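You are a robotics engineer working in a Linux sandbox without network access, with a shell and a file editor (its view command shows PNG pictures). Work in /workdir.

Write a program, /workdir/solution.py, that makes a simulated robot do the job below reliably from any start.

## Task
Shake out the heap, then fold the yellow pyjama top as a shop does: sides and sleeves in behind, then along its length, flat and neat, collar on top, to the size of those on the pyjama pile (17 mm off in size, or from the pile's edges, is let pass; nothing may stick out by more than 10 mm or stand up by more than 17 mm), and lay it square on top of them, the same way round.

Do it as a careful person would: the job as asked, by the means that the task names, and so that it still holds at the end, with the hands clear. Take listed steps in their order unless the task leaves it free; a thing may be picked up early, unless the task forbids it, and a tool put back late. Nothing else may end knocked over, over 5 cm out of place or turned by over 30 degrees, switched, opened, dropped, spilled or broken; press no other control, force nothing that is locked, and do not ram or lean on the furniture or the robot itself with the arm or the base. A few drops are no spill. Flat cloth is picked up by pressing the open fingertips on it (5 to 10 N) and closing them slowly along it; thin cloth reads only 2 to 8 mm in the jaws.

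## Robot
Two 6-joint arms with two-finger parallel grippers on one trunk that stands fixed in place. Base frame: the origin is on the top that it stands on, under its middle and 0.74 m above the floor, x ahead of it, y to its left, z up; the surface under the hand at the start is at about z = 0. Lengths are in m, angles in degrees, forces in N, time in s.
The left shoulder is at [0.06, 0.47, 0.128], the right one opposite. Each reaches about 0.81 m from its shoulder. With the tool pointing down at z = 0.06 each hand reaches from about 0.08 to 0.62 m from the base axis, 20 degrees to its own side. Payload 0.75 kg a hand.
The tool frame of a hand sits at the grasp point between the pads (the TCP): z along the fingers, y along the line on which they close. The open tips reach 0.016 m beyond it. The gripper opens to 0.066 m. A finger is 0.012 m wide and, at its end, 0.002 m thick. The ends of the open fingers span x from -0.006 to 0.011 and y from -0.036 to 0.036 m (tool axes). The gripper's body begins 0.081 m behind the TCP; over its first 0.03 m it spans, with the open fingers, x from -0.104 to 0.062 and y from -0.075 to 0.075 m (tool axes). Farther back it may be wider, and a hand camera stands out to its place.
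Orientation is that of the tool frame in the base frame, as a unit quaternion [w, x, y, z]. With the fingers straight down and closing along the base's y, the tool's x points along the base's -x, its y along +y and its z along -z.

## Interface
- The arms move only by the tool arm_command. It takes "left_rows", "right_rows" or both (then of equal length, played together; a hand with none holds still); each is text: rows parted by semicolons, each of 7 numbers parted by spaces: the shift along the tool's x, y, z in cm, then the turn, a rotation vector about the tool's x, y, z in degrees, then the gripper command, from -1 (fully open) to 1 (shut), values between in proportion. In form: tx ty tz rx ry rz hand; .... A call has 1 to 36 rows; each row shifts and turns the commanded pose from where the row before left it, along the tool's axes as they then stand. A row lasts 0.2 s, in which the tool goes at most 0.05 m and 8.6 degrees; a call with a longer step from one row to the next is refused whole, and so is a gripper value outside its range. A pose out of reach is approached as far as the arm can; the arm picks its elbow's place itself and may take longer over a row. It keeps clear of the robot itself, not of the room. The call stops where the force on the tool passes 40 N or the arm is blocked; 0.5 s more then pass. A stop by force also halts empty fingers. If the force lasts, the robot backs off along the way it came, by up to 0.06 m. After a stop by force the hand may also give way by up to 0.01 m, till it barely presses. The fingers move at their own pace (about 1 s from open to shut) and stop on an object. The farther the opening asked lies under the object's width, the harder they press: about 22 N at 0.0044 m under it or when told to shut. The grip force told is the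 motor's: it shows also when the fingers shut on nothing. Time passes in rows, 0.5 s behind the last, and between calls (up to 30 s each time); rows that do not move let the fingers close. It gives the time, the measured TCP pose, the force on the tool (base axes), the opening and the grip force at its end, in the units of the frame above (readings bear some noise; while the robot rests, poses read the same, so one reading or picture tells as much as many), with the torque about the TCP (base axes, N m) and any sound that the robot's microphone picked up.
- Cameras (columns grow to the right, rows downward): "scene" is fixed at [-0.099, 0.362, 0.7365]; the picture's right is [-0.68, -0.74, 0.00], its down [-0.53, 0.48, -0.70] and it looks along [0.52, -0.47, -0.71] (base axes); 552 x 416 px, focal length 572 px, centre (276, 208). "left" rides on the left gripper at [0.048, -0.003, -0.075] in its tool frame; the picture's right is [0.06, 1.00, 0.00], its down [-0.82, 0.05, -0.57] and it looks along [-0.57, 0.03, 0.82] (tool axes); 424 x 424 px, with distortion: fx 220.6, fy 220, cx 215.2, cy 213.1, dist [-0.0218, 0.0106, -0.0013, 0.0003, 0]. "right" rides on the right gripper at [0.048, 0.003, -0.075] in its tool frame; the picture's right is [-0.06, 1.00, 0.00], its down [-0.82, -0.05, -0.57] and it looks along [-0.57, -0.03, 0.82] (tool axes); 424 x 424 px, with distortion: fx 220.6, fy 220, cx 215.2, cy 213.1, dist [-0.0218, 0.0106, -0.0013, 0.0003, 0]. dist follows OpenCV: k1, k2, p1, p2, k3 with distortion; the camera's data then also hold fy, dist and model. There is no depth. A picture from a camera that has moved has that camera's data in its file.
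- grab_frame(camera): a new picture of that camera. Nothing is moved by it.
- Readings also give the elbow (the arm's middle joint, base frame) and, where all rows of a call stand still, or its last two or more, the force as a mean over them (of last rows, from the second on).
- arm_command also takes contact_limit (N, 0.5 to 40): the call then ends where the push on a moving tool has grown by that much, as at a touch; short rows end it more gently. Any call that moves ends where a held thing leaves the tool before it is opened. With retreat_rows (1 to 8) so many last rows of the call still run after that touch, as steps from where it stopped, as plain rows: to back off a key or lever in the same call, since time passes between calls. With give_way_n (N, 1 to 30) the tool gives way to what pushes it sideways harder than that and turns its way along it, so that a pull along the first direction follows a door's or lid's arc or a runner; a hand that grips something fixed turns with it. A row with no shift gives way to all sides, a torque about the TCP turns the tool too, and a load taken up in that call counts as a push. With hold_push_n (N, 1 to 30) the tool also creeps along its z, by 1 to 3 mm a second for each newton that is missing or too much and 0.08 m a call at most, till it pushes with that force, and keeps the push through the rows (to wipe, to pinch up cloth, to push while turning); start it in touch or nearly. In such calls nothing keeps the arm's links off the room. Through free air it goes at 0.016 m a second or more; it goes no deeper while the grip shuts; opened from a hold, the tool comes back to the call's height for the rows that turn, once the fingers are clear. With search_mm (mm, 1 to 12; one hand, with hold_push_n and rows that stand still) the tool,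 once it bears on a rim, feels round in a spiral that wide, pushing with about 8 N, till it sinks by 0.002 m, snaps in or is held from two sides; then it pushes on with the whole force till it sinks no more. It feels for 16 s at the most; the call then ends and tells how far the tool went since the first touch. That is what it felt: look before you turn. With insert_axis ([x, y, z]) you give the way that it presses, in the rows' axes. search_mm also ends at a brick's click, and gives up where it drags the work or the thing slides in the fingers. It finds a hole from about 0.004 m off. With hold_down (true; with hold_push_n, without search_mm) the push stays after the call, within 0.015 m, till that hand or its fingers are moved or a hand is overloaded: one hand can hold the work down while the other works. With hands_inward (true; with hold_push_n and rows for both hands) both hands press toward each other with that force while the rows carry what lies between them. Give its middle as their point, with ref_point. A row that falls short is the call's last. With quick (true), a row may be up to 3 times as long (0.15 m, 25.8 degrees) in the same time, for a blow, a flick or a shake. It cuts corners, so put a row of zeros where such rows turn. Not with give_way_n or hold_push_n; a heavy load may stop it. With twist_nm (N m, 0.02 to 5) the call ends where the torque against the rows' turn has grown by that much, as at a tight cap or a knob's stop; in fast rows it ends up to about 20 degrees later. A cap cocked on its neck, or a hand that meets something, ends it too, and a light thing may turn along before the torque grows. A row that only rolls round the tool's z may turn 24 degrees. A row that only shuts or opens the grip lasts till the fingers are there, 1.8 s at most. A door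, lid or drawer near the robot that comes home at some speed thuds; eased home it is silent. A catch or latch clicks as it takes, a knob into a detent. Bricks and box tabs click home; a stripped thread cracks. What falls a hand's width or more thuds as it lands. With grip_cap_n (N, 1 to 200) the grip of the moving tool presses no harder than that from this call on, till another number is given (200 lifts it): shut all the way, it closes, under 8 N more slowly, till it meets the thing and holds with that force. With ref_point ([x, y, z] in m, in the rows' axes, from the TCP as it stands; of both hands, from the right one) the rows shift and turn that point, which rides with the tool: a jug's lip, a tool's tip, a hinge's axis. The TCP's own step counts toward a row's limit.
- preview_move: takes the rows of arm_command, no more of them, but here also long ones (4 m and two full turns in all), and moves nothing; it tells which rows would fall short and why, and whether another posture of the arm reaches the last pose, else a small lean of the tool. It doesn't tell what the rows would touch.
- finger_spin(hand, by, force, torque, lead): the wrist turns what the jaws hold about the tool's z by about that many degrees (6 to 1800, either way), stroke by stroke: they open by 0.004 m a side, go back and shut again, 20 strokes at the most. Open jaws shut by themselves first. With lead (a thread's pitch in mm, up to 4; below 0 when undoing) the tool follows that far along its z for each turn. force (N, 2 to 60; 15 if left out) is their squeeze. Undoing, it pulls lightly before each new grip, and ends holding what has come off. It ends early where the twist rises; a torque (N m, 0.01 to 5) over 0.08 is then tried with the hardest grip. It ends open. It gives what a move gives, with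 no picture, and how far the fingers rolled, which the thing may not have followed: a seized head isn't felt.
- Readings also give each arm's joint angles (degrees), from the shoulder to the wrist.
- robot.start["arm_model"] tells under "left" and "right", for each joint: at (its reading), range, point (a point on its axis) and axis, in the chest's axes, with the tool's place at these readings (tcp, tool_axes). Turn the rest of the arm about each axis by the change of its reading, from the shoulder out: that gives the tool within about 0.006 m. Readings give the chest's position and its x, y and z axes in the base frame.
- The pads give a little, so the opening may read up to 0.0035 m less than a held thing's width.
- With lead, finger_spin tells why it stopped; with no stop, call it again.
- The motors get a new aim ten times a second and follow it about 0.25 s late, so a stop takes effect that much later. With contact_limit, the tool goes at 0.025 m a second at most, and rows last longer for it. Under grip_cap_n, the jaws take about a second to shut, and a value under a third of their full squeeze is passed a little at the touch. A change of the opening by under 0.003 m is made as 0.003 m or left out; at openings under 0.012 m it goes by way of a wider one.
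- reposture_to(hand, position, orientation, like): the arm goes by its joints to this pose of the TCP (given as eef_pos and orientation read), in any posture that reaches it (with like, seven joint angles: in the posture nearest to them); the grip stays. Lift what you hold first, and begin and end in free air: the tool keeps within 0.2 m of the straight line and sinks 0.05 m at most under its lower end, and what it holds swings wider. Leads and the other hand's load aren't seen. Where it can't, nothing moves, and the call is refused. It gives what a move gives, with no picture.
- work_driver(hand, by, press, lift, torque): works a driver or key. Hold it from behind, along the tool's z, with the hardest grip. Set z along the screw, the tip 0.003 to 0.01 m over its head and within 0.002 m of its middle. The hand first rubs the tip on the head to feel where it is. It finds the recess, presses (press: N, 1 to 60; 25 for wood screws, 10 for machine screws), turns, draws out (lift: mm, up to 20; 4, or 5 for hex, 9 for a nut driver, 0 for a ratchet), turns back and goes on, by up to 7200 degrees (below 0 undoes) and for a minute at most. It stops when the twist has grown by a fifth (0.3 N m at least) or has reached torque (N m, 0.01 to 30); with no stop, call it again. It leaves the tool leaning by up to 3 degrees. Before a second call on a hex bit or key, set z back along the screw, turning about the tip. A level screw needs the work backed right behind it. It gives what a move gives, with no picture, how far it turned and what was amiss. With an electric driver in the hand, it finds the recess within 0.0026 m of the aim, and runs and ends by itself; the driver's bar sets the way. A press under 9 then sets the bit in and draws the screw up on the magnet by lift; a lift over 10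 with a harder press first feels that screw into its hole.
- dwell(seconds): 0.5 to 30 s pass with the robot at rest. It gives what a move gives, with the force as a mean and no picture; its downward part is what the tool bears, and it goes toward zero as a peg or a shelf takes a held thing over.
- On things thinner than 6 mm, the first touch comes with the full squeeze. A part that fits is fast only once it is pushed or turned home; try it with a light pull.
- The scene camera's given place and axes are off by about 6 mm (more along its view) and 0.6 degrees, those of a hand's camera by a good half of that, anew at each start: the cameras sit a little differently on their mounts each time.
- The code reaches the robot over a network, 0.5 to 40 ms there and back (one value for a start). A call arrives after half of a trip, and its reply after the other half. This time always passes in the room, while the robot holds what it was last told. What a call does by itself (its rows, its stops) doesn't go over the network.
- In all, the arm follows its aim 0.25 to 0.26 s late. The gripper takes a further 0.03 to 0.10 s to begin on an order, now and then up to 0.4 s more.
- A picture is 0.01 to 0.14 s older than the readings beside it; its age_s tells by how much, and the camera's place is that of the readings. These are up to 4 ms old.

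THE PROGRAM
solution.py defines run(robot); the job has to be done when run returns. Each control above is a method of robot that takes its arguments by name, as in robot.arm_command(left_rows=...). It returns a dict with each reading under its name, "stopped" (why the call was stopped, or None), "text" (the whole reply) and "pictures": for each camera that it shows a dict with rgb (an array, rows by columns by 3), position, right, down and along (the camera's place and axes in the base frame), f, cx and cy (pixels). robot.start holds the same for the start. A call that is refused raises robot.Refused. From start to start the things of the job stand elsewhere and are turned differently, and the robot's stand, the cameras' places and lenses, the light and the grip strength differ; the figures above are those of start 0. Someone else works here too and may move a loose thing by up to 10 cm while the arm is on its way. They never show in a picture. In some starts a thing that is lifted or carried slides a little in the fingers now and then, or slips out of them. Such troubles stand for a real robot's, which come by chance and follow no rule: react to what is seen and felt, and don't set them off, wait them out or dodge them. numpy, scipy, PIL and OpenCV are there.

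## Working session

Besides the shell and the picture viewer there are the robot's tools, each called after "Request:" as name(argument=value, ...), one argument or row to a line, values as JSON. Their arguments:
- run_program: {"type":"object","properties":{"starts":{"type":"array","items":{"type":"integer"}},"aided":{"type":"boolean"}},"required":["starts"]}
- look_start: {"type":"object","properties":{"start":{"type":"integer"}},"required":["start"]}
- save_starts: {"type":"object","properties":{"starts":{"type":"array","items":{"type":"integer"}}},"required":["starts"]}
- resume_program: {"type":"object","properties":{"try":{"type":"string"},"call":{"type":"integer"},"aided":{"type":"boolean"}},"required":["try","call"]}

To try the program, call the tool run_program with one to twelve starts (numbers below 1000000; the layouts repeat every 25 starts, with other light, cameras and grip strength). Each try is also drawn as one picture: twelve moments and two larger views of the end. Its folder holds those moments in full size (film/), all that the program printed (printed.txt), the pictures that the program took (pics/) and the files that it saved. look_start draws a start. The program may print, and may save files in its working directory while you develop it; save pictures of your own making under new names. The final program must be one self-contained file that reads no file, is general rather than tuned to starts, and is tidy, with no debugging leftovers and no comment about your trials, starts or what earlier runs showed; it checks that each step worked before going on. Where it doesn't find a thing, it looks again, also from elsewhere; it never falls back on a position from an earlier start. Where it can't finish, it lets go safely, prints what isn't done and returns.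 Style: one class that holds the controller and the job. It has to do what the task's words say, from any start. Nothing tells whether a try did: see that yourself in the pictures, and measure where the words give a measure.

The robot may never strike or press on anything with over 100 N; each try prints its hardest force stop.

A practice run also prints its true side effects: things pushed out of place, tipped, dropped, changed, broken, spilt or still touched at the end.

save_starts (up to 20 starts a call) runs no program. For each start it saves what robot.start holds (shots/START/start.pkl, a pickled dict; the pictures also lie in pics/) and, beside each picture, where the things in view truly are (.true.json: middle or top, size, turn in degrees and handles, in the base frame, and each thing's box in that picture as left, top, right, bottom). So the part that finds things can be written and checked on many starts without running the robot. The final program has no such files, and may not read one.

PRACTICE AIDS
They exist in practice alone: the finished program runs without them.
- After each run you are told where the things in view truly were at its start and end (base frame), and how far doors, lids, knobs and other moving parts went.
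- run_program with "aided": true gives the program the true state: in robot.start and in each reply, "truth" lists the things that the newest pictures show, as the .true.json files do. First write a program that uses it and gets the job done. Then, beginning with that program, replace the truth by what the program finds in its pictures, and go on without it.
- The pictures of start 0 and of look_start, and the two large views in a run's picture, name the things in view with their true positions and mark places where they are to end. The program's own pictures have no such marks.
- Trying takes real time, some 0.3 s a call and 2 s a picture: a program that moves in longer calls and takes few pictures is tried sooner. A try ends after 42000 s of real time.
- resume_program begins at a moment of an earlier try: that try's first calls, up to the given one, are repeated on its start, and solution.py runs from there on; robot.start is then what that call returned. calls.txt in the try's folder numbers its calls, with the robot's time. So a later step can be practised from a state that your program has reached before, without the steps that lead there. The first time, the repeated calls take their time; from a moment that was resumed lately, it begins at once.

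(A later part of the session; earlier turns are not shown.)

```bash
cd /workdir/dev; sed -n 420,790p job.py
```

```text
        if self.level_at(centre, 0.04):
            self.park("left")
            close = cloth_in(self.look_down((centre + self.pile["middle"]) / 2, PILE_TOP), PILE_TOP + 0.012)
            if area(close["patch"]) > LEAST_AREA:
                self.cloth = close
        return self.cloth["patch"]

    def fetch(self, patch):
        """Takes the top, wherever it lies, by one end with one hand, shakes it and trails it over the open table."""
        end = extreme(patch, self.free_end + 25.0)
        inward, hand = tip_of(patch, end, 0.06), "left" if np.linalg.norm(end - SHOULDER["left"]) < 0.74 else "right"
        lowest, highest = (self.level_at(end + 0.03 * inward, margin) for margin in (-0.01, 0.04))
        self.free_end += 100.0
        self.park(*HANDS)
        self.pinch({hand: (end, inward)}, TOP_LAYER_PINCH, level=lowest, doubt=highest - lowest + 0.02)
        self.free_end, (place, R), top = 0.0, self.here(hand), vec(0.44, 0.12 + 0.1 * SIDE[hand], 0.48)
        self.carry(self.shifted(0.06 * UP, [hand]), {hand: ((place + top) / 2 + 0.08 * UP, R, 0.0)}, {hand: (top, R, 0.0)})
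        self.carry(*({"pace": 0.15, hand: (top + ahead * along(0), R, 0.0)} for ahead in (0.06, -0.06, 0.06, -0.06, 0.0)), quick=True)
        self.carry(*({"pace": 0.04, hand: (p, R, 0.0)} for p in (top + (0.1, 0, -0.08), vec(0.2, 0.12, 0.02))))
        self.let_go({hand: -0.025 * along(0)})
        self.check_clear(self.see_tangle())

    def check_clear(self, patch):
        if any(self.level_at(point, 0.01) for point in outline(patch)[::10]):
            raise RuntimeError("the top lies against the pile")

    def shake_open(self, patch, heading):
        """Takes the top by its two corners toward a heading; stretches and shakes it, and lays it so that its other end falls open."""
        self.check_clear(patch)
        ends = min((dict(zip(HANDS, order)) for order in itertools.permutations(corners_toward(patch, heading))),
                   key=lambda ends: max(np.linalg.norm(ends[hand] - SHOULDER[hand]) for hand in HANDS))
        apart = ends["left"] - ends["right"]
        facing, span = wrapped(heading_of(apart) - 90), np.clip(np.linalg.norm(apart) - 0.03, 0.12, 0.42)
        self.pinch({hand: (end, tip_of(patch, end)) for hand, end in ends.items()}, LOOSE_PINCH,
                   {hand: (vec(0.3, 0.1 + SIDE[hand] * span / 2, 0), -facing) for hand in HANDS}, doubt=0.02)
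        axes = {hand: upright(turn(UP, -facing) @ self.here(hand)[1]) for hand in HANDS}
        centre = vec(0.4, 0.08, 0.46)
        self.hang(centre, span, axes, facing)
        self.shake(centre, span, axes)
        if span < BODY_WIDTH - 0.03:
            self.move(self.pair(centre, BODY_WIDTH - 0.02, axes), contact_limit=9)
            span = np.linalg.norm(self.tips("left") - self.tips("right")) - 0.01
            self.shake(centre, span, axes)
        self.carry(*(self.pair((x, 0.09, z), span, axes, pace=0.04) for x, z in ((0.56, 0.42), (0.55, 0.36), (0.2, 0.02))))
        self.let_go({hand: -0.025 * along(0) for hand in HANDS})
        self.free_end = 0.0

    def lay_by_hem(self, top, left_side, hem_far):
        """Hangs the top from its hem, shakes it and lays it along the table, clear of the pile."""
        half, y = top["width"] / 2 - 0.016, np.clip(self.home["outline"][:, 1].max() + 0.296, 0.045, 0.062 if hem_far else 0.1)
        span, (first, last, way) = 2 * half + 0.012, (0.097, 0.535, 1) if hem_far else (0.62, 0.18, -1)
        axes, facing, _ = self.take_end(top, left_side, half, (min(first, last), y))
        if abs(facing) > 45:
            axes = {hand: upright(axes[hand]) for hand in HANDS}
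        centre = vec(0.3 if hem_far else 0.45, y, 0.47)
        self.hang(centre, span, axes, facing)
        self.shake(centre, span, axes)
        self.carry(self.pair((first, y, 0.45), span, axes, rows=7), self.pair((first, y, 0.45), span, axes, rows=3),
                   self.pair((first + way * 0.03, y, 0.4), span, axes, rows=2),
                   self.pair((last - way * 0.03, y, 0.035), span, axes, pace=0.04), self.pair((last, y, 0.008), span, axes, rows=2))
        self.let_go({hand: 0.025 * way * along(0) for hand in HANDS})
        self.free_end = 180.0 if hem_far else 0.0

    def lay_across(self, top, left_side):
        """Puts the hem down a quarter turn round, where each hand can take the corner that the other had."""
        half = top["width"] / 2 - 0.016
        axes, facing, _ = self.take_end(top, left_side, half, (0.34, 0.1), -90.0)
        axes, span = {hand: upright(axes[hand]) for hand in HANDS}, 2 * half + 0.012
        turning = ((0.08, 0.43, -30), (0.13, 0.44, -60), (0.2, 0.42, -90), (0.17, 0.33, -90), (0.2, 0.19, -90), (0.02, 0.03, -90))
        self.carry(self.shifted(0.05 * UP), self.pair((0.36, 0.05, 0.36), span, axes, facing),
                   *(self.pair((0.34, y, z), span, axes, heading) for y, z, heading in turning),
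                   self.pair((0.34, -0.01, 0.01), span, axes, -90, rows=2))
        self.let_go({hand: 0.025 * along(-90) for hand in HANDS})
        self.free_end = 90.0

    def smooth_sleeve(self, top, side):
        """Holds the body down with one hand and strokes a sleeve outward with the other, which turns back a curled cuff."""
        hand = hand_for(top, side)
        holder, level = OTHER[hand], 0.01 * UP
        start, goal, hold = spot(top, 0.345, 0.115 * side), spot(top, 0.305, 0.27 * side), spot(top, 0.345, -0.085 * side)
        spots, openings = {hand: start, holder: hold}, {hand: 0.03, holder: 0.05}
        axes = pinch_axes({hand: (start, np.cross(UP, goal - start)), holder: (hold, along(top["heading"]))})

        def leg(places, **more):
            return {**more, **{each: (place, axes[each], openings[each]) for each, place in places.items()}}

        self.swing({each: (*reaching(each, spots[each] + 0.13 * UP, axes[each]), openings[each]) for each in HANDS})
        self.move(leg({each: spots[each] + 0.03 * UP for each in HANDS}), leg({holder: hold + 0.005 * UP, hand: start + level}, rows=2))
        self.pressed.update(HANDS)
        self.send({holder: [(*self.aim(holder), openings[holder])] * 4}, hold_push_n=12, hold_down=True,
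                  insert_axis=(-axes[holder][2]).round(4).tolist())
        self.move(leg({hand: 0.35 * start + 0.65 * goal + level}, pace=0.02), leg({hand: goal + 0.02 * UP}, pace=0.01))
        self.move(leg({each: self.here(each)[0] + 0.13 * UP for each in HANDS}))

    def see_top(self, laid):
        """The top by its hem, or None if no hem shows. `laid` tells how it was last put down: "along", "across" or otherwise."""
        cloth, depths = self.look((0.36, 0.05), 0.25, 0.002), {"along": 0.22, "across": 0.07}
        top = square_end(cloth["patch"], BODY_WIDTH, depths.get(laid, 0.14), self.free_end if laid in depths else None)
        if not top or top["fit"] < 0.8 or abs(top["width"] - BODY_WIDTH) > 0.035 or laid == "along" and top["length"] < FLAT_LENGTH - 0.03:
            return None
        if top["fit"] < 0.9:
            middle, width = cross_section(top["local"], 0.03)
            top = dict(top, middle=spot(top, 0.0, middle), width=np.clip(width, top["width"] - 0.06, top["width"]))
        return dict(top, face_up=area(cloth["white"]) > MOON_AREA / (2.5 if top["length"] > FLAT_LENGTH - 0.03 else 1),
                    curled=[side for side in (1, -1) if (side * top["local"][:, 1]).max() < SLEEVE_REACH])

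    def lay_anew(self, top, laid, repeats, misses):
        """Takes the top up and lays it down in the most telling way that the hands can set about; returns how it was laid.

        A way that has been repeated often, or has lately missed, yields to the next.
        """
        patch = self.cloth["patch"]
        free_end = top["heading"] if top else -90.0 if laid == "shaken" and repeats % 3 == 0 else self.free_end
        ways = [("shaken", self.shake_open, patch, heading) for heading in (free_end, free_end - 90.0)] + [("fetched", self.fetch, patch)]
        if top and (laid != "along" or repeats < (4 if top["curled"] else 8)):
            left_side = 1 if laid == "across" or top["face_up"] else -1
            facing = wrapped(top["heading"] + 90 - 90 * left_side)
            if -115 < wrapped(facing + 180) < 60:
                ways.insert(0, ("across", self.lay_across, top, -left_side))
            if abs(facing) < 115:
                ways.insert(0, ("along", self.lay_by_hem, top, left_side, abs(top["heading"]) < 135))
        for way in ways[min(max(0, misses - 1), len(ways) - 1):]:
            try:
                way[1](*way[2:])
                return way[0]
            except RuntimeError:
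                if self.cloth is None or way is ways[-1]:
                    raise

    def lay_flat(self):
        """Lays the top by its hem, one way and the other, until it lies flat, front down, with its collar toward the robot.

        Rucks show in its length, which is judged strictly at first.
        """
        laid, repeats, misses, least = None, 0, 0, FLAT_LENGTH + 0.009
        for _ in range(ROUNDS):
            try:
                top = self.see_top(laid)
                if top and laid == "along" and top["curled"]:
                    for side in top["curled"]:
                        self.smooth_sleeve(top, side)
                    top = self.see_top(laid)
                if top and laid == "along" and ready_to_fold(top):
                    if top["length"] > least:
                        return top
                    least -= 0.005
                before, laid = laid, self.lay_anew(top, laid, repeats, misses)
                repeats, misses = 1 + repeats * (laid == before), 0
            except RuntimeError as trouble:
                print(f"While {self.undone}, {trouble}.")
                laid, misses = None, misses + 1
                self.put_down()
        raise RuntimeError("the top does not come to lie flat")

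    # ---- Folding.

    def fold_point(self, top, side, start, goal, rise, level):
        """Pinches the edge at (length, aside) on one side, and lays that point of the edge at the goal."""
        hand, inward = hand_for(top, side), -side * along(top["heading"] + 90)
        self.park(*HANDS)
        depth = self.pinch({hand: (spot(top, start[0], side * start[1]), inward)})[hand]
        place, R = self.here(hand)
        self.carry(*({"pace": 0.035, hand: (p, R, 0.0)} for p in arch(place, spot(top, goal[0], side * (goal[1] + depth), level), rise)))
        self.let_go({hand: 0.02 * inward}, 0.028)

    def see_sides(self, top):
        return seen_from(top, outline(self.look(spot(top, 0.21, 0), 0.22, 0.004)["patch"]))

    def fold_sides(self, top):
        """Folds the sides in over the back, first at the hem and then by the sleeves.

        What wrinkles take from the body's width comes out again later, so the folds are laid closer by that much.
        """
        width, slack = self.home["width"] - self.excess, np.clip(BODY_WIDTH - top["width"], -0.003, 0.015)
        for side in (1, -1):
            goal = 0.025, width - HEM_ALLOWANCE - (top["width"] + slack) / 2
            self.persist(lambda: self.see_sides(top),
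                         lambda local: self.fold_point(top, side, (0.025, breadth(local, side, 0.025)), goal, 0.068, 0.012))
        for side, level in ((1, 0.016), (-1, 0.022)):
            self.persist(lambda: self.see_sides(top),
                         lambda local: self.fold_point(top, side, *sleeve_fold(local, side, width - SIDE_ALLOWANCE - slack), 0.11, level))

    def see_strip(self, top):
        """The top with its sides folded in, and from close by the middle and the width of its hem."""
        strip = square_end(self.look(spot(top, 0.21, 0), 0.2, 0.009)["patch"], self.home["width"], 0.3, top["heading"])
        if not strip or strip["length"] < FLAT_LENGTH - 0.01 or not straight(strip, self.home["width"] - HEM_ALLOWANCE, 0.08):
            raise RuntimeError("the sides have not come to lie straight")
        close = footprint(self.survey(spot(strip, 0.05, 0), 0.12), 0.009)
        return dict(strip, hem=cross_section(seen_from(strip, outline(close)), 0.03))

    def fold_length(self, strip):
        """Lays the hem over toward the shoulders, midway between the sides there."""
        lower_half = strip["length"] - self.home["length"] - EXTRA_LENGTH
        (middle, width), there = strip["hem"], cross_section(strip["local"], 2 * lower_half - 0.03)[0]
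        half = width / 2 - HEM_INSET
        depths = self.take_end(dict(strip, middle=spot(strip, 0.0, middle)), -1, half, spot(strip, 0.38, 0))[2]
        held = {hand: seen_from(strip, self.tips(hand))[1] - middle - 0.003 * SIDE[hand] for hand in HANDS}
        arches = {hand: arch(self.here(hand)[0], spot(strip, 2 * lower_half - depths[hand] - 0.002, there + held[hand] - 0.002, 0.022), 0.135)
                  for hand in HANDS}
        self.carry(*({"pace": 0.04, **{hand: (p, self.here(hand)[1], 0.0) for hand, p in zip(arches, places)}} for places in zip(*arches.values())))
        self.let_go({hand: 0.01 * along(strip["heading"]) for hand in HANDS}, 0.03)

    def see_pack(self, strip):
        """The folded top by its fold, and how far from that its hem lies."""
        patch = self.look(spot(strip, 0.32, 0), 0.11, 0.014)["patch"]
        pack = square_end(patch, self.home["width"], 0.17, strip["heading"])
        if not pack or abs(pack["length"] - self.home["length"] - EXTRA_LENGTH + 0.008) > 0.02 or not straight(pack, self.home["width"], 0.06):
            raise RuntimeError("the top has not come to the pile's size")
        meant = FULL_LENGTH - self.home["length"] - EXTRA_LENGTH - 0.006
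        hem = np.clip(strip["length"] - pack["length"] - FOLD_ALLOWANCE, meant - 0.004, meant + 0.004)
        return dict(pack, hem=hem, hem_width=strip["hem"][1], outline=outline(patch))

    # ---- Laying it on the pile.

    def lay_on_pile(self, pack):
        """Lifts the folded top by all the layers of its open end, which turns its front up, and lays it on the pile from the fold on."""
        pile, length = self.pile, pack["hem"] - 0.028
        middle, width = cross_section(pack["local"], length + 0.01)
        inner = min(pack["hem_width"], width - 0.012) / 2 - 0.024
        skew = {hand: skew_to_clear(pack["local"], -SIDE[hand], length, inner - SIDE[hand] * middle) for hand in HANDS}
        inward = {hand: along(pack["heading"] + 180 - SIDE[hand] * skew[hand]) for hand in HANDS}
        grasps = {hand: (spot(pack, length, middle - SIDE[hand] * inner) - CORNER_PINCH.depth * inward[hand], inward[hand]) for hand in HANDS}
        self.pinch(grasps, CORNER_PINCH, {hand: (spot(pile, 0.05, 0.075 * SIDE[hand]), pile["heading"] - heading_of(grasps[hand][1]))
                                          for hand in HANDS})
        held = {hand: seen_from(pack, self.tips(hand)) - (0, middle) for hand in HANDS}
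        axes = {hand: turn(UP, -heading_of(grasps[hand][1])) @ upright(self.here(hand)[1]) for hand in HANDS}
        hang = np.mean([held[hand][0] for hand in HANDS])

        def leg(frame, ahead, high, twist=0.0, **more):
            return {"pace": 0.03, **more, **{hand: (spot(frame, ahead + held[hand][0] - hang, TAUT * SIDE[hand] - held[hand][1], high),
                                                    turn(UP, frame["heading"] + SIDE[hand] * twist * skew[hand]) @ axes[hand], 0.0)
                                             for hand in HANDS}}

        lift = {"middle": spot(pack, hang, middle), "heading": pack["heading"] + 180}
        self.carry(self.shifted(0.04 * UP + 0.005 * along(lift["heading"])), leg(lift, 0.25 * hang, 0.65 * hang + 0.02, -0.5),
                   leg(lift, 0.7 * hang, hang + PILE_TOP + 0.04))
        fold = pack["length"] - SHORTENING - 1.5 * pile["length"]
        landing, last = fold - LANDING, fold + hang
        over = leg(pile, landing - 0.005, PILE_TOP + hang + 0.03)
        self.carry(over, dict(over, rows=3))
        self.carry(leg(pile, landing + 0.005, PILE_TOP + hang - 0.005),
                   *(leg(pile, landing + share * (last - landing), PILE_TOP + LAY_LEVEL + high * hang, share * UNTWIST)
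                     for share, high in ((0.55, 0.58), (0.92, 0.12), (1, 0))),
                   leg(pile, last, PILE_TOP + LAY_LEVEL, UNTWIST, rows=2))
        self.let_go({hand: BRUSH * along(pile["heading"] + SIDE[hand] * UNTWIST * skew[hand]) for hand in HANDS}, 0.032, 0.008)

    def look_over_edges(self, pile):
        """Pictures from right above each edge of the pile, which show truly what overhangs it at whatever height."""
        self.park("left")
        corners = vec(-1, 1, 1, 1, 1, -1, -1, -1).reshape(4, 2) * (pile["length"] / 2, pile["width"] / 2)
        cells, pictures = seen_from(pile, plan_points(0.0)) / np.abs(corners[0]), []
        for a, b in zip(corners, np.roll(corners, 1, axis=0)):
            edge = np.linspace(spot(pile, *a, PILE_TOP + 0.015), spot(pile, *b, PILE_TOP + 0.015), 9)
            points = np.vstack([edge + 0.02 * along(heading) for heading in (0, 90, 180, 270)])
            picture, = self.view_from({"right": overhead_pose("right", edge.mean(0) + 0.25 * UP, points)})
            picture["trust"] = 1 + 30 * (cells @ np.sign((a + b).round(6)) >= np.abs(cells).max(2)).astype(np.uint8)
            pictures.append(self.placed(picture))
        return pictures

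    def see_stack(self):
        """The outline of the top on the pile, as seen from the pile's middle; notes where the pile shows that it has shifted."""
        pictures = self.look_over_edges(self.pile)
        bare = largest_patch(plan(pictures, PILE_TOP - 0.002)[0][..., 1] > 0.5)
        if bare.any():
            shift = np.maximum(0.0, overhangs(self.pile, seen_from(self.pile, outline(bare))) - 0.003) @ (1, -1)
            self.pile = dict(self.pile, middle=spot(self.pile, *shift))
        self.cloth = cloth_in(pictures, PILE_TOP + 0.016)
        if area(self.cloth["white"]) < MOON_AREA / 2:
            raise RuntimeError("the top's front does not show")
        return seen_from(self.pile, outline(self.cloth["patch"]))

    def draw_out(self, local):
        """Draws the upper half by the shoulders toward the pile's end, which rolls the fold in by less, until both ends lie alike."""
        pile, ahead = self.pile, along(self.pile["heading"])
        tips, (collar, fold) = collar_tips(local), overhangs(pile, local)[0]
        short = fold - collar + 0.002
        if -0.014 < short < 0.009:
            if fold + collar > LEAST:
                return
            short = 0.009
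        way = (math.copysign(DRAW_SLACK, short) + short / DRAW_GAIN) * ahead
        self.park("right")
        self.pinch({hand: (spot(pile, *tips[hand]), -ahead) for hand in HANDS}, TOP_LAYER_PINCH, level=PILE_TOP + 0.006)
        arches = {hand: arch(self.tips(hand), vec(*(self.tips(hand) + way)[:2], PILE_TOP + 0.016), DRAW_RISE) for hand in HANDS}
        self.carry(*({hand: (p, self.here(hand)[1], 0.0) for hand, p in zip(arches, places)} for places in zip(*arches.values())))
        self.let_go({hand: 0.022 * ahead for hand in HANDS}, 0.03, 0.012)

    def pat(self):
        """Pats the top flat with the open fingertips."""
        self.park("right")
        for length, asides in PATS:
            spots = {hand: spot(self.pile, length, aside, PILE_TOP) for hand, aside in zip(HANDS, asides)}
            axes = pinch_axes({hand: (place, along(self.pile["heading"])) for hand, place in spots.items()})
            self.swing({hand: (*reaching(hand, place + 0.1 * UP, axes[hand]), 0.055) for hand, place in spots.items()})
            self.move(*({"rows": 3, **{hand: (place + high * UP, axes[hand], 0.055) for hand, place in spots.items()}}
                        for high in (0.045, 0.013, 0.013, 0.1)))

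    def true_up(self):
        """Draws and pats the top on the pile until it lies square with it and is of its size."""
        for _ in range(3):
            self.persist(self.see_stack, self.draw_out)
            self.pat()
            local = self.see_stack()
            fault, (longer, wider) = fault_of(self.pile, local), overhangs(self.pile, local).sum(1)
            print(f"Against the pile, the top's length is {1000 * longer:+.0f} mm and its width {1000 * wider:+.0f} mm.")
            if not fault:
                return
            if wider > MOST + 0.004:
                break
        self.excess += np.clip((wider - (LEAST + MOST) / 2) / 2, -0.005, 0.01)
        raise RuntimeError(fault)

    # ---- The job.

    def fold_and_stack(self):
        self.undone = "laying the top flat"
        top = self.lay_flat()
        self.undone = "folding the top"
        self.fold_sides(top)
        strip = self.persist(lambda: self.see_strip(top), self.fold_length)
        pack = self.see_pack(strip)
        self.undone = "laying the top on the pile"
        expected, self.pile = self.pile, self.find_pile(self.pile)
        if not near(self.pile, expected):
            self.home = self.pile
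        self.bring_pile(slid(self.pile, way_into_reach(self.pile, pack["outline"][::5])), self.find_pile)
        self.persist(lambda: self.see_pack(strip), self.lay_on_pile)
        self.true_up()

    def start_over(self):
        """Brings the top back to the open table and the pile to its place: the pile first, if the top lies on it."""
        self.undone = "shaking the top out anew"
        self.put_down()
        if all(self.level_at(point, 0.06) for point in outline(self.see_tangle())[::10]):
            with contextlib.suppress(RuntimeError):
                self.bring_pile(self.home, self.find_stack)
            self.free_end = self.pile["heading"]
        self.persist(self.see_tangle, self.fetch)
        self.pile = self.find_pile(self.pile)
        self.bring_pile(self.home, self.find_pile)

    def work(self):
        pictures = self.take_bearings()
        self.home = self.pile = self.find_pile(pile_in(pictures))
        for attempt in range(ATTEMPTS):
            try:
                if attempt:
                    self.start_over()
                else:
                    self.persist(lambda: self.see_heap(pictures), self.spread_heap)
                self.fold_and_stack()
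                break
            except RuntimeError as trouble:
                if attempt == ATTEMPTS - 1 or self.reply["time_s"] > PATIENCE:
                    raise
                print(f"While {self.undone}, {trouble}: starting over.")
        self.undone = "sliding the pile back to its place"
        self.bring_pile(self.home, self.find_stack)
        self.park(*HANDS)

    def give_up(self):
        """Lets go of the top, puts the pile back and takes the hands clear, each as far as it can be done."""
        for step in (self.put_down, lambda: self.pile and self.bring_pile(self.home, lambda expected: expected), lambda: self.park(*HANDS)):
            with contextlib.suppress(RuntimeError, self.robot.Refused):
                step()
```

```bash
cd /workdir/dev; cat core_head.py
```

```text
"""Shakes out a crumpled pyjama top, folds it as a shop does and lays it on the pile."""
import collections
import contextlib
import itertools
import math

import cv2
import numpy as np
from scipy.ndimage import map_coordinates
from scipy.optimize import least_squares
from scipy.spatial.transform import Rotation

cv2.setNumThreads(1)

HANDS = ("left", "right")
SIDE, OTHER = {"left": 1.0, "right": -1.0}, {"left": "right", "right": "left"}
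UP = np.array([0.0, 0.0, 1.0])

# The arms: link lengths, the kink of the upper arm, joint ranges.
SHOULDER = {"left": np.array([0.06, 0.47, 0.128]), "right": np.array([0.06, -0.47, 0.128])}
UPPER_ARM, FOREARM, WRIST, KINK = 0.3059, 0.30, 0.20, 11.31
JOINT_LOW = np.array([-175.0, -104.0, 2.0, -175.0, 8.0, -175.0])
JOINT_HIGH = np.array([175.0, 70.0, 178.0, 175.0, 126.0, 175.0])
JOINT_SIGN = {"left": np.array([-1, 1, 1, -1, 1, -1]), "right": np.ones(6)}
TIP, FULL_OPENING, PRESS, MOST_ROLL = 0.016, 0.066, 7.0, 164.0
# Boxes (x, y and z ranges in tool axes) that enclose fingers, rail, camera mount and wrist.
GRIPPER = np.array([[(-0.012, 0.012), (-0.04, 0.04), (-0.08, 0.0)],
                    [(-0.035, 0.062), (-0.075, 0.075), (-0.112, -0.078)],
                    [(-0.125, 0.03), (-0.035, 0.035), (-0.17, -0.08)],
                    [(-0.04, 0.04), (-0.04, 0.04), (-0.24, -0.11)]])
GRIPPER_POINTS = np.vstack([np.stack(np.meshgrid(*(np.linspace(*r, n) for r, n in zip(box, (4, 4, 3)))), -1).reshape(-1, 3)
                            for box in GRIPPER])

CAMERA_AT, CAMERA_AXES = np.array([0.048, 0.0, -0.075]), np.array([(0, -0.82, -0.57), (1, 0, 0), (0, -0.57, 0.82)])

# The workplace: walls ahead and on the left, the camera mast at the origin.
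WALL_X, WALL_Y, ELBOW_LIMIT, MAST_RADIUS, FOOT_RADIUS = 0.735, 0.60, 0.515, 0.06, 0.115
PILE_TOP, RIM = 0.042, 0.012  # The rounded rim of a folded top does not show in its top's colour.

# The top, laid flat: the width of its body, its full and its least length, and the least reach of an uncurled sleeve.
BODY_WIDTH, FULL_LENGTH, FLAT_LENGTH, SLEEVE_REACH = 0.325, 0.44, 0.42, 0.224
LEAST_AREA = 0.01  # The top covers more than this however it lies.
MOON_AREA = 0.0015  # So much white shows only where the front lies up; of a top at full length, less tells it.
CUFF_REACH, CUFF_LENGTH, HEM_INSET = 0.23, 0.317, 0.02
# Folds bulge beyond their line and spread when turned over, and the front is shorter once it lies on top of the other layers.
BULGE, HEM_ALLOWANCE, SIDE_ALLOWANCE, FOLD_ALLOWANCE = 0.008, 0.015, 0.0205, 0.014
EXTRA_LENGTH, SHORTENING = 0.026, 0.041

# Ways to pinch: how far within the edge the inner fingertip presses, the opening, the tilt, whether the outer finger sweeps
# the cloth to the inner one, and the tries: how much deeper, how far aside, and the least thickness that counts as a hold.
Pinch = collections.namedtuple("Pinch", "depth opening tilt sweep tries")
ANY_LAYER = ((0, 0, 0.0015), (0.004, 0.004, 0.0015), (0.008, -0.004, 0.0015), (0.013, 0, 0.0015), (0.03, 0, 0.0015))
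ALL_LAYERS = ((0, 0, 0.0055), (-0.007, 0, 0.0015), (0.004, 0, 0.0015))
CUFF_PINCH, EDGE_PINCH = Pinch(0.019, 0.038, 0, False, ANY_LAYER), Pinch(0.026, 0.04, 4, True, ANY_LAYER)
LOOSE_PINCH, TOP_LAYER_PINCH = Pinch(0.032, 0.046, 6, True, ANY_LAYER), Pinch(0.05, 0.04, 0, True, ANY_LAYER)
CORNER_PINCH = Pinch(0.04, 0.064, 22, True, ALL_LAYERS)
UNTWIST, TAUT, LANDING, BRUSH, LAY_LEVEL = 0.75, 0.008, 0.008, 0.04, 0.02
ATTEMPTS, ROUNDS, PATIENCE, EVEN = 8, 30, 3600.0, 0.04
LEAST, MOST = -0.012, 0.016  # How far the top's outline may differ from the pile's.
DRAW_RISE, DRAW_SLACK, DRAW_GAIN = 0.02, 0.012, 1.7
PATS = ((0.035, (0.058, -0.058)), (-0.03, (0.07, -0.024)), (-0.03, (0.024, -0.07)))

# The plan view of the table: rows run along x, columns along y.
CELL, PLAN_CORNER, PLAN_SHAPE = 0.002, np.array([-0.04, -0.60]), (388, 600)


def vec(*values):
    return np.array(values, float)


def unit(v):
    return np.asarray(v, float) / (np.linalg.norm(v) + 1e-12)


def heading_of(v):
    return math.degrees(math.atan2(v[1], v[0]))


def along(heading):
    return vec(math.cos(math.radians(heading)), math.sin(math.radians(heading)), 0.0)


def wrapped(degrees):
    return (degrees + 180.0) % 360.0 - 180.0


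def turn(axis, degrees):
    return cv2.Rodrigues(unit(axis) * math.radians(degrees))[0]


def rotvec(R):
    return Rotation.from_matrix(R).as_rotvec()


def tool_axes(yaw, lean=0.0, toward=None):
    """Fingers down, closing across `yaw`, then leant so that they point toward a heading."""
    down = turn(UP, yaw) @ np.diag([-1.0, 1.0, -1.0])
    return turn(along((yaw if toward is None else toward) - 90.0), lean) @ down


def outward(hand, p):
    """Heading from the hand's shoulder to a point."""
    return heading_of(np.asarray(p)[:2] - SHOULDER[hand][:2])


def forward_kinematics(hand, q):
    """TCP, tool axes, and a point and the direction of every joint's axis."""
    ahead, across = along(q[0]), along(q[0] + 90.0)
    upper, fore = math.radians(q[1] + KINK), math.radians(q[1] + q[2])
    elbow = SHOULDER[hand] + UPPER_ARM * (math.sin(upper) * ahead + math.cos(upper) * UP)
    forearm = math.sin(fore) * ahead + math.cos(fore) * UP
    wrist = elbow + FOREARM * forearm
    rolled = tool_axes(q[0], 180.0 - q[1] - q[2]) @ turn(UP, q[3])
    R = rolled @ turn((0, 1, 0), q[4]) @ turn(UP, q[5])
    points = np.array([SHOULDER[hand], SHOULDER[hand], elbow, wrist, wrist, wrist])
    return wrist + WRIST * R[:, 2], R, points, np.array([UP, across, across, forearm, rolled[:, 1], R[:, 2]])


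def inverse_kinematics(hand, p, R):
    """Joint angles for a pose; where the arm is too short, those of the stretched arm."""
    w = p - WRIST * R[:, 2] - SHOULDER[hand]
    d = np.clip(np.linalg.norm(w), 0.05, UPPER_ARM + FOREARM - 1e-6)
    upper = math.degrees(math.atan2(math.hypot(w[0], w[1]), w[2])
                         - math.acos((UPPER_ARM ** 2 + d * d - FOREARM ** 2) / (2 * UPPER_ARM * d)))
    bend = 180.0 - math.degrees(math.acos((UPPER_ARM ** 2 + FOREARM ** 2 - d * d) / (2 * UPPER_ARM * FOREARM)))
    M = tool_axes(heading_of(w), 180.0 - upper - bend).T @ R
    wrist = np.degrees([math.atan2(M[1, 2], M[0, 2]), math.acos(np.clip(M[2, 2], -1, 1)), math.atan2(M[2, 1], -M[2, 0])])
    return vec(heading_of(w), upper - KINK, bend + KINK, *wrist)


def elbow_y(hand, q):
    return SHOULDER[hand][1] + UPPER_ARM * math.sin(math.radians(q[1] + KINK)) * math.sin(math.radians(q[0]))


def off_the_wall(hand, q):
    """Joint angles with the upper arm brought forward until the elbow clears the wall."""
    while elbow_y(hand, q) > ELBOW_LIMIT and q[1] < -KINK:
        q = q + (0, 1, -1, 0, 0, 0)
    return q


def feasible(hand, p, R, margin=1.0):
    """Whether the arm reaches the pose with room at its joints, clear of walls, mast and table."""
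    q = inverse_kinematics(hand, p, R)
    if q[2] < KINK + 12 + 8 * margin or abs(q[3]) > 120:
        return False
    if np.any(q < JOINT_LOW + 4 + 3 * margin) or np.any(q > JOINT_HIGH - 4 - 3 * margin):
        return False
    if elbow_y(hand, q) > ELBOW_LIMIT - 0.008 * margin:
        return False
    body = GRIPPER_POINTS @ R.T + p
    low = body[body[:, 2] < 0.16]
    return (body[:, 0].max() < WALL_X - 0.015 and body[:, 1].max() < WALL_Y - 0.02 and body[48:, 2].min() > 0.012
            and np.all(np.hypot(low[:, 0], low[:, 1]) > np.interp(low[:, 2], (0.03, 0.085, 0.1), (MAST_RADIUS, 0.048, 0.025)))
            and np.all(np.linalg.norm(low[:, :2] - SHOULDER[hand][:2], axis=1) > FOOT_RADIUS))


def leant_into_reach(hand, p, R, margin=1.0, roll=None):
    """The orientation nearest to R, leaning along the arm, in which the hand reaches p; the wrist goes on from `roll`."""
    axis = along(outward(hand, p) - 90.0)
    for start, lean in itertools.product((R, upright(R)), sorted(range(-60, 101, 2), key=abs)):
        leant = turn(axis, lean) @ start
        wanted = inverse_kinematics(hand, p, leant)[5]
        wanted = wanted if roll is None else roll + wrapped(wanted - roll)
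        leant = leant @ turn(UP, np.clip(wanted, -MOST_ROLL, MOST_ROLL) - wanted)
        if feasible(hand, p, leant, margin):
            return leant
    raise RuntimeError(f"the {hand} hand cannot reach {np.round(p, 2)}")


def clearance(pose_a, pose_b):
    """Distance between two grippers."""
    nearest = np.inf
    for (p, R), (q, S) in ((pose_a, pose_b), (pose_b, pose_a)):
        local = ((GRIPPER_POINTS @ R.T + p - q) @ S)[:, None]
        outside = np.maximum(0.0, np.maximum(GRIPPER[:, :, 0] - local, local - GRIPPER[:, :, 1]))
        nearest = min(nearest, np.linalg.norm(outside, axis=2).min())
    return nearest


def between(pose_a, pose_b, share):
    return (pose_a[0] + share * (pose_b[0] - pose_a[0]),
            pose_a[1] @ cv2.Rodrigues(share * rotvec(pose_a[1].T @ pose_b[1]))[0])


def rows_between(pose_a, pose_b, pace, degrees):
    return max(1, math.ceil(np.linalg.norm(pose_b[0] - pose_a[0]) / pace),
               math.ceil(np.degrees(np.linalg.norm(rotvec(pose_a[1].T @ pose_b[1]))) / degrees))


def astray(place, aim):
    """Whether a hand is farther from its aim than the friction of its joints explains."""
    return np.linalg.norm((place - aim) / (0.04, 0.04, 0.08)) > 1


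def reaching(hand, tips, R, roll=None):
    """The TCP pose that puts the fingertips at a point, leaning from R no more than the arm needs."""
    for _ in range(2):
        R = leant_into_reach(hand, tips - TIP * R[:, 2], R, roll=roll)
    return tips - TIP * R[:, 2], R


def pinch_axes(spots, depth=0.0, tilt=0.0, goals=None):
    """For each hand's (spot, direction of closing), the least leaning axes that keep the hands apart.

    The hands can go on by `depth` that way, and tilt so that the rear fingertip is the lower.
    With goals, (place, turn about the vertical), the wrists keep room to get there.
    """
    choices = []
    for hand, (place, closing) in spots.items():
        options = []
        for quarter, skew, lean in itertools.product((-90, 90), (0, -10, 10, -20, 20, -35, 35), range(-50, 51, 5)):
            heading = heading_of(closing) + skew
            R = turn(along(heading - 90), tilt) @ tool_axes(heading + quarter, lean)
            p = place - TIP * R[:, 2]
            if all(feasible(hand, p + shift, R) for shift in (0.0, depth * along(heading), 0.05 * UP)):
                roll, crowded = inverse_kinematics(hand, p, R)[5], False
                if goals:
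                    (goal, twist), other = goals[hand], goals[OTHER[hand]][0]
                    roll = max(abs(roll), abs(roll - twist + outward(hand, goal) - outward(hand, p)))
                    crowded = np.linalg.norm(other - goal) < 0.2 and along(heading + quarter + twist) @ (other - goal) > 0
                options.append((abs(lean) + 1.3 * abs(skew) + 0.2 * abs(roll) + 2 * max(0, abs(roll) - 155) + 60 * crowded,
                                (p, R), (p + depth * along(heading), R)))
        choices.append(options)
    for choice in sorted(itertools.product(*choices), key=lambda choice: sum(option[0] for option in choice))[:4000]:
        if len(choice) == 1 or all(clearance(a, b) > 0.03 for a, b in zip(choice[0][1:], choice[1][1:])):
            return {hand: option[1][1] for hand, option in zip(spots, choice)}
    raise RuntimeError("the cloth lies where the hands cannot pinch it")


def upright(R):
    """The axes with the fingers straight down that close in the same direction as R."""
    return tool_axes(heading_of(R[:, 1]) - 90.0)


def turn_to(direction, heading):
    """The least turn about the vertical that lays a direction along a heading, either way round."""
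    return turn(UP, wrapped(2 * (heading - heading_of(direction))) / 2)


def looking_at(hand, p, target, tilt=6.0, roll=0.0):
    """Tool axes that point the fingers from p at a target, rolled about them and tilted back."""
    z = unit(target - p)
    x = -along(outward(hand, p))
    x = unit(x - z * (x @ z))
    return np.stack([x, np.cross(z, x), z], 1) @ turn(UP, roll) @ turn((0, 1, 0), tilt)


def view_pose(hand, p, target):
    """A pose at or near p from which the hand's camera has a target in its free view; failing that, a place ahead of the target."""
    refuge = vec(0.16, 0.34 * SIDE[hand], 0.3)
    for ahead in np.arange(0.0, 0.4, 0.03):
        for place in np.linspace(p + ahead * along(0), refuge, 2 + int(np.linalg.norm(refuge - p) / 0.01)):
            R = looking_at(hand, place, target + ahead * along(0))
            if feasible(hand, place, R):
                return place, R
    raise RuntimeError(f"the {hand} hand cannot look at {np.round(target, 2)}")


def overhead_pose(hand, eye, points):
    """A pose with the hand's camera at the eye, or as near as the arm reaches, and most of the points clear of the fingers."""
    for _ in range(30):
        options, heading = [], outward(hand, eye)
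        for roll, lean in itertools.product(range(-150, 151, 30), range(-20, 41, 10)):
            R = tool_axes(heading + roll, lean, heading)
            right, down, ahead = ((points - eye) @ R @ CAMERA_AXES).T
            free = (np.maximum(abs(right), abs(down)) < 0.88 * ahead) & ((down < -0.34 * ahead) | (abs(right) < 0.18 * ahead))
            if feasible(hand, eye - R @ CAMERA_AT, R):
                options.append((0.001 * abs(roll) - free.mean(), eye - R @ CAMERA_AT, R))
        if options:
            return min(options, key=lambda option: option[0])[1:]
        eye = eye + 0.01 * unit(vec(0.3, 0.3 * SIDE[hand], 0.22) - eye)
    raise RuntimeError(f"the {hand} hand cannot look down from {np.round(eye, 2)}")


def bearing_views(hand, skip, count=13):
    """Poses that look at the table from places, tilts and rolls which differ widely."""
    poses = []
    for k in itertools.count(500 * skip):
        ahead, aside, high, tilt, roll = (0.5 + k * np.sqrt([2, 3, 5, 7, 11])) % 1
        target = vec(0.3, 0.04, 0.03) if hand == "left" or len(poses) % 2 else vec(0.38, -0.3, 0.0)
        p = vec(0.18 + 0.36 * ahead, SIDE[hand] * (0.42 * aside - 0.05), 0.2 + 0.22 * high)
        R = looking_at(hand, p, target, 25 * tilt - 3, 160 * roll - 80)
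        if R[2, 2] < -0.6 and feasible(hand, p, R, 2):
            poses.append((roll, (p, R)))
        if len(poses) == count:
            return [pose for _, pose in sorted(poses, key=lambda item: item[0])]
```

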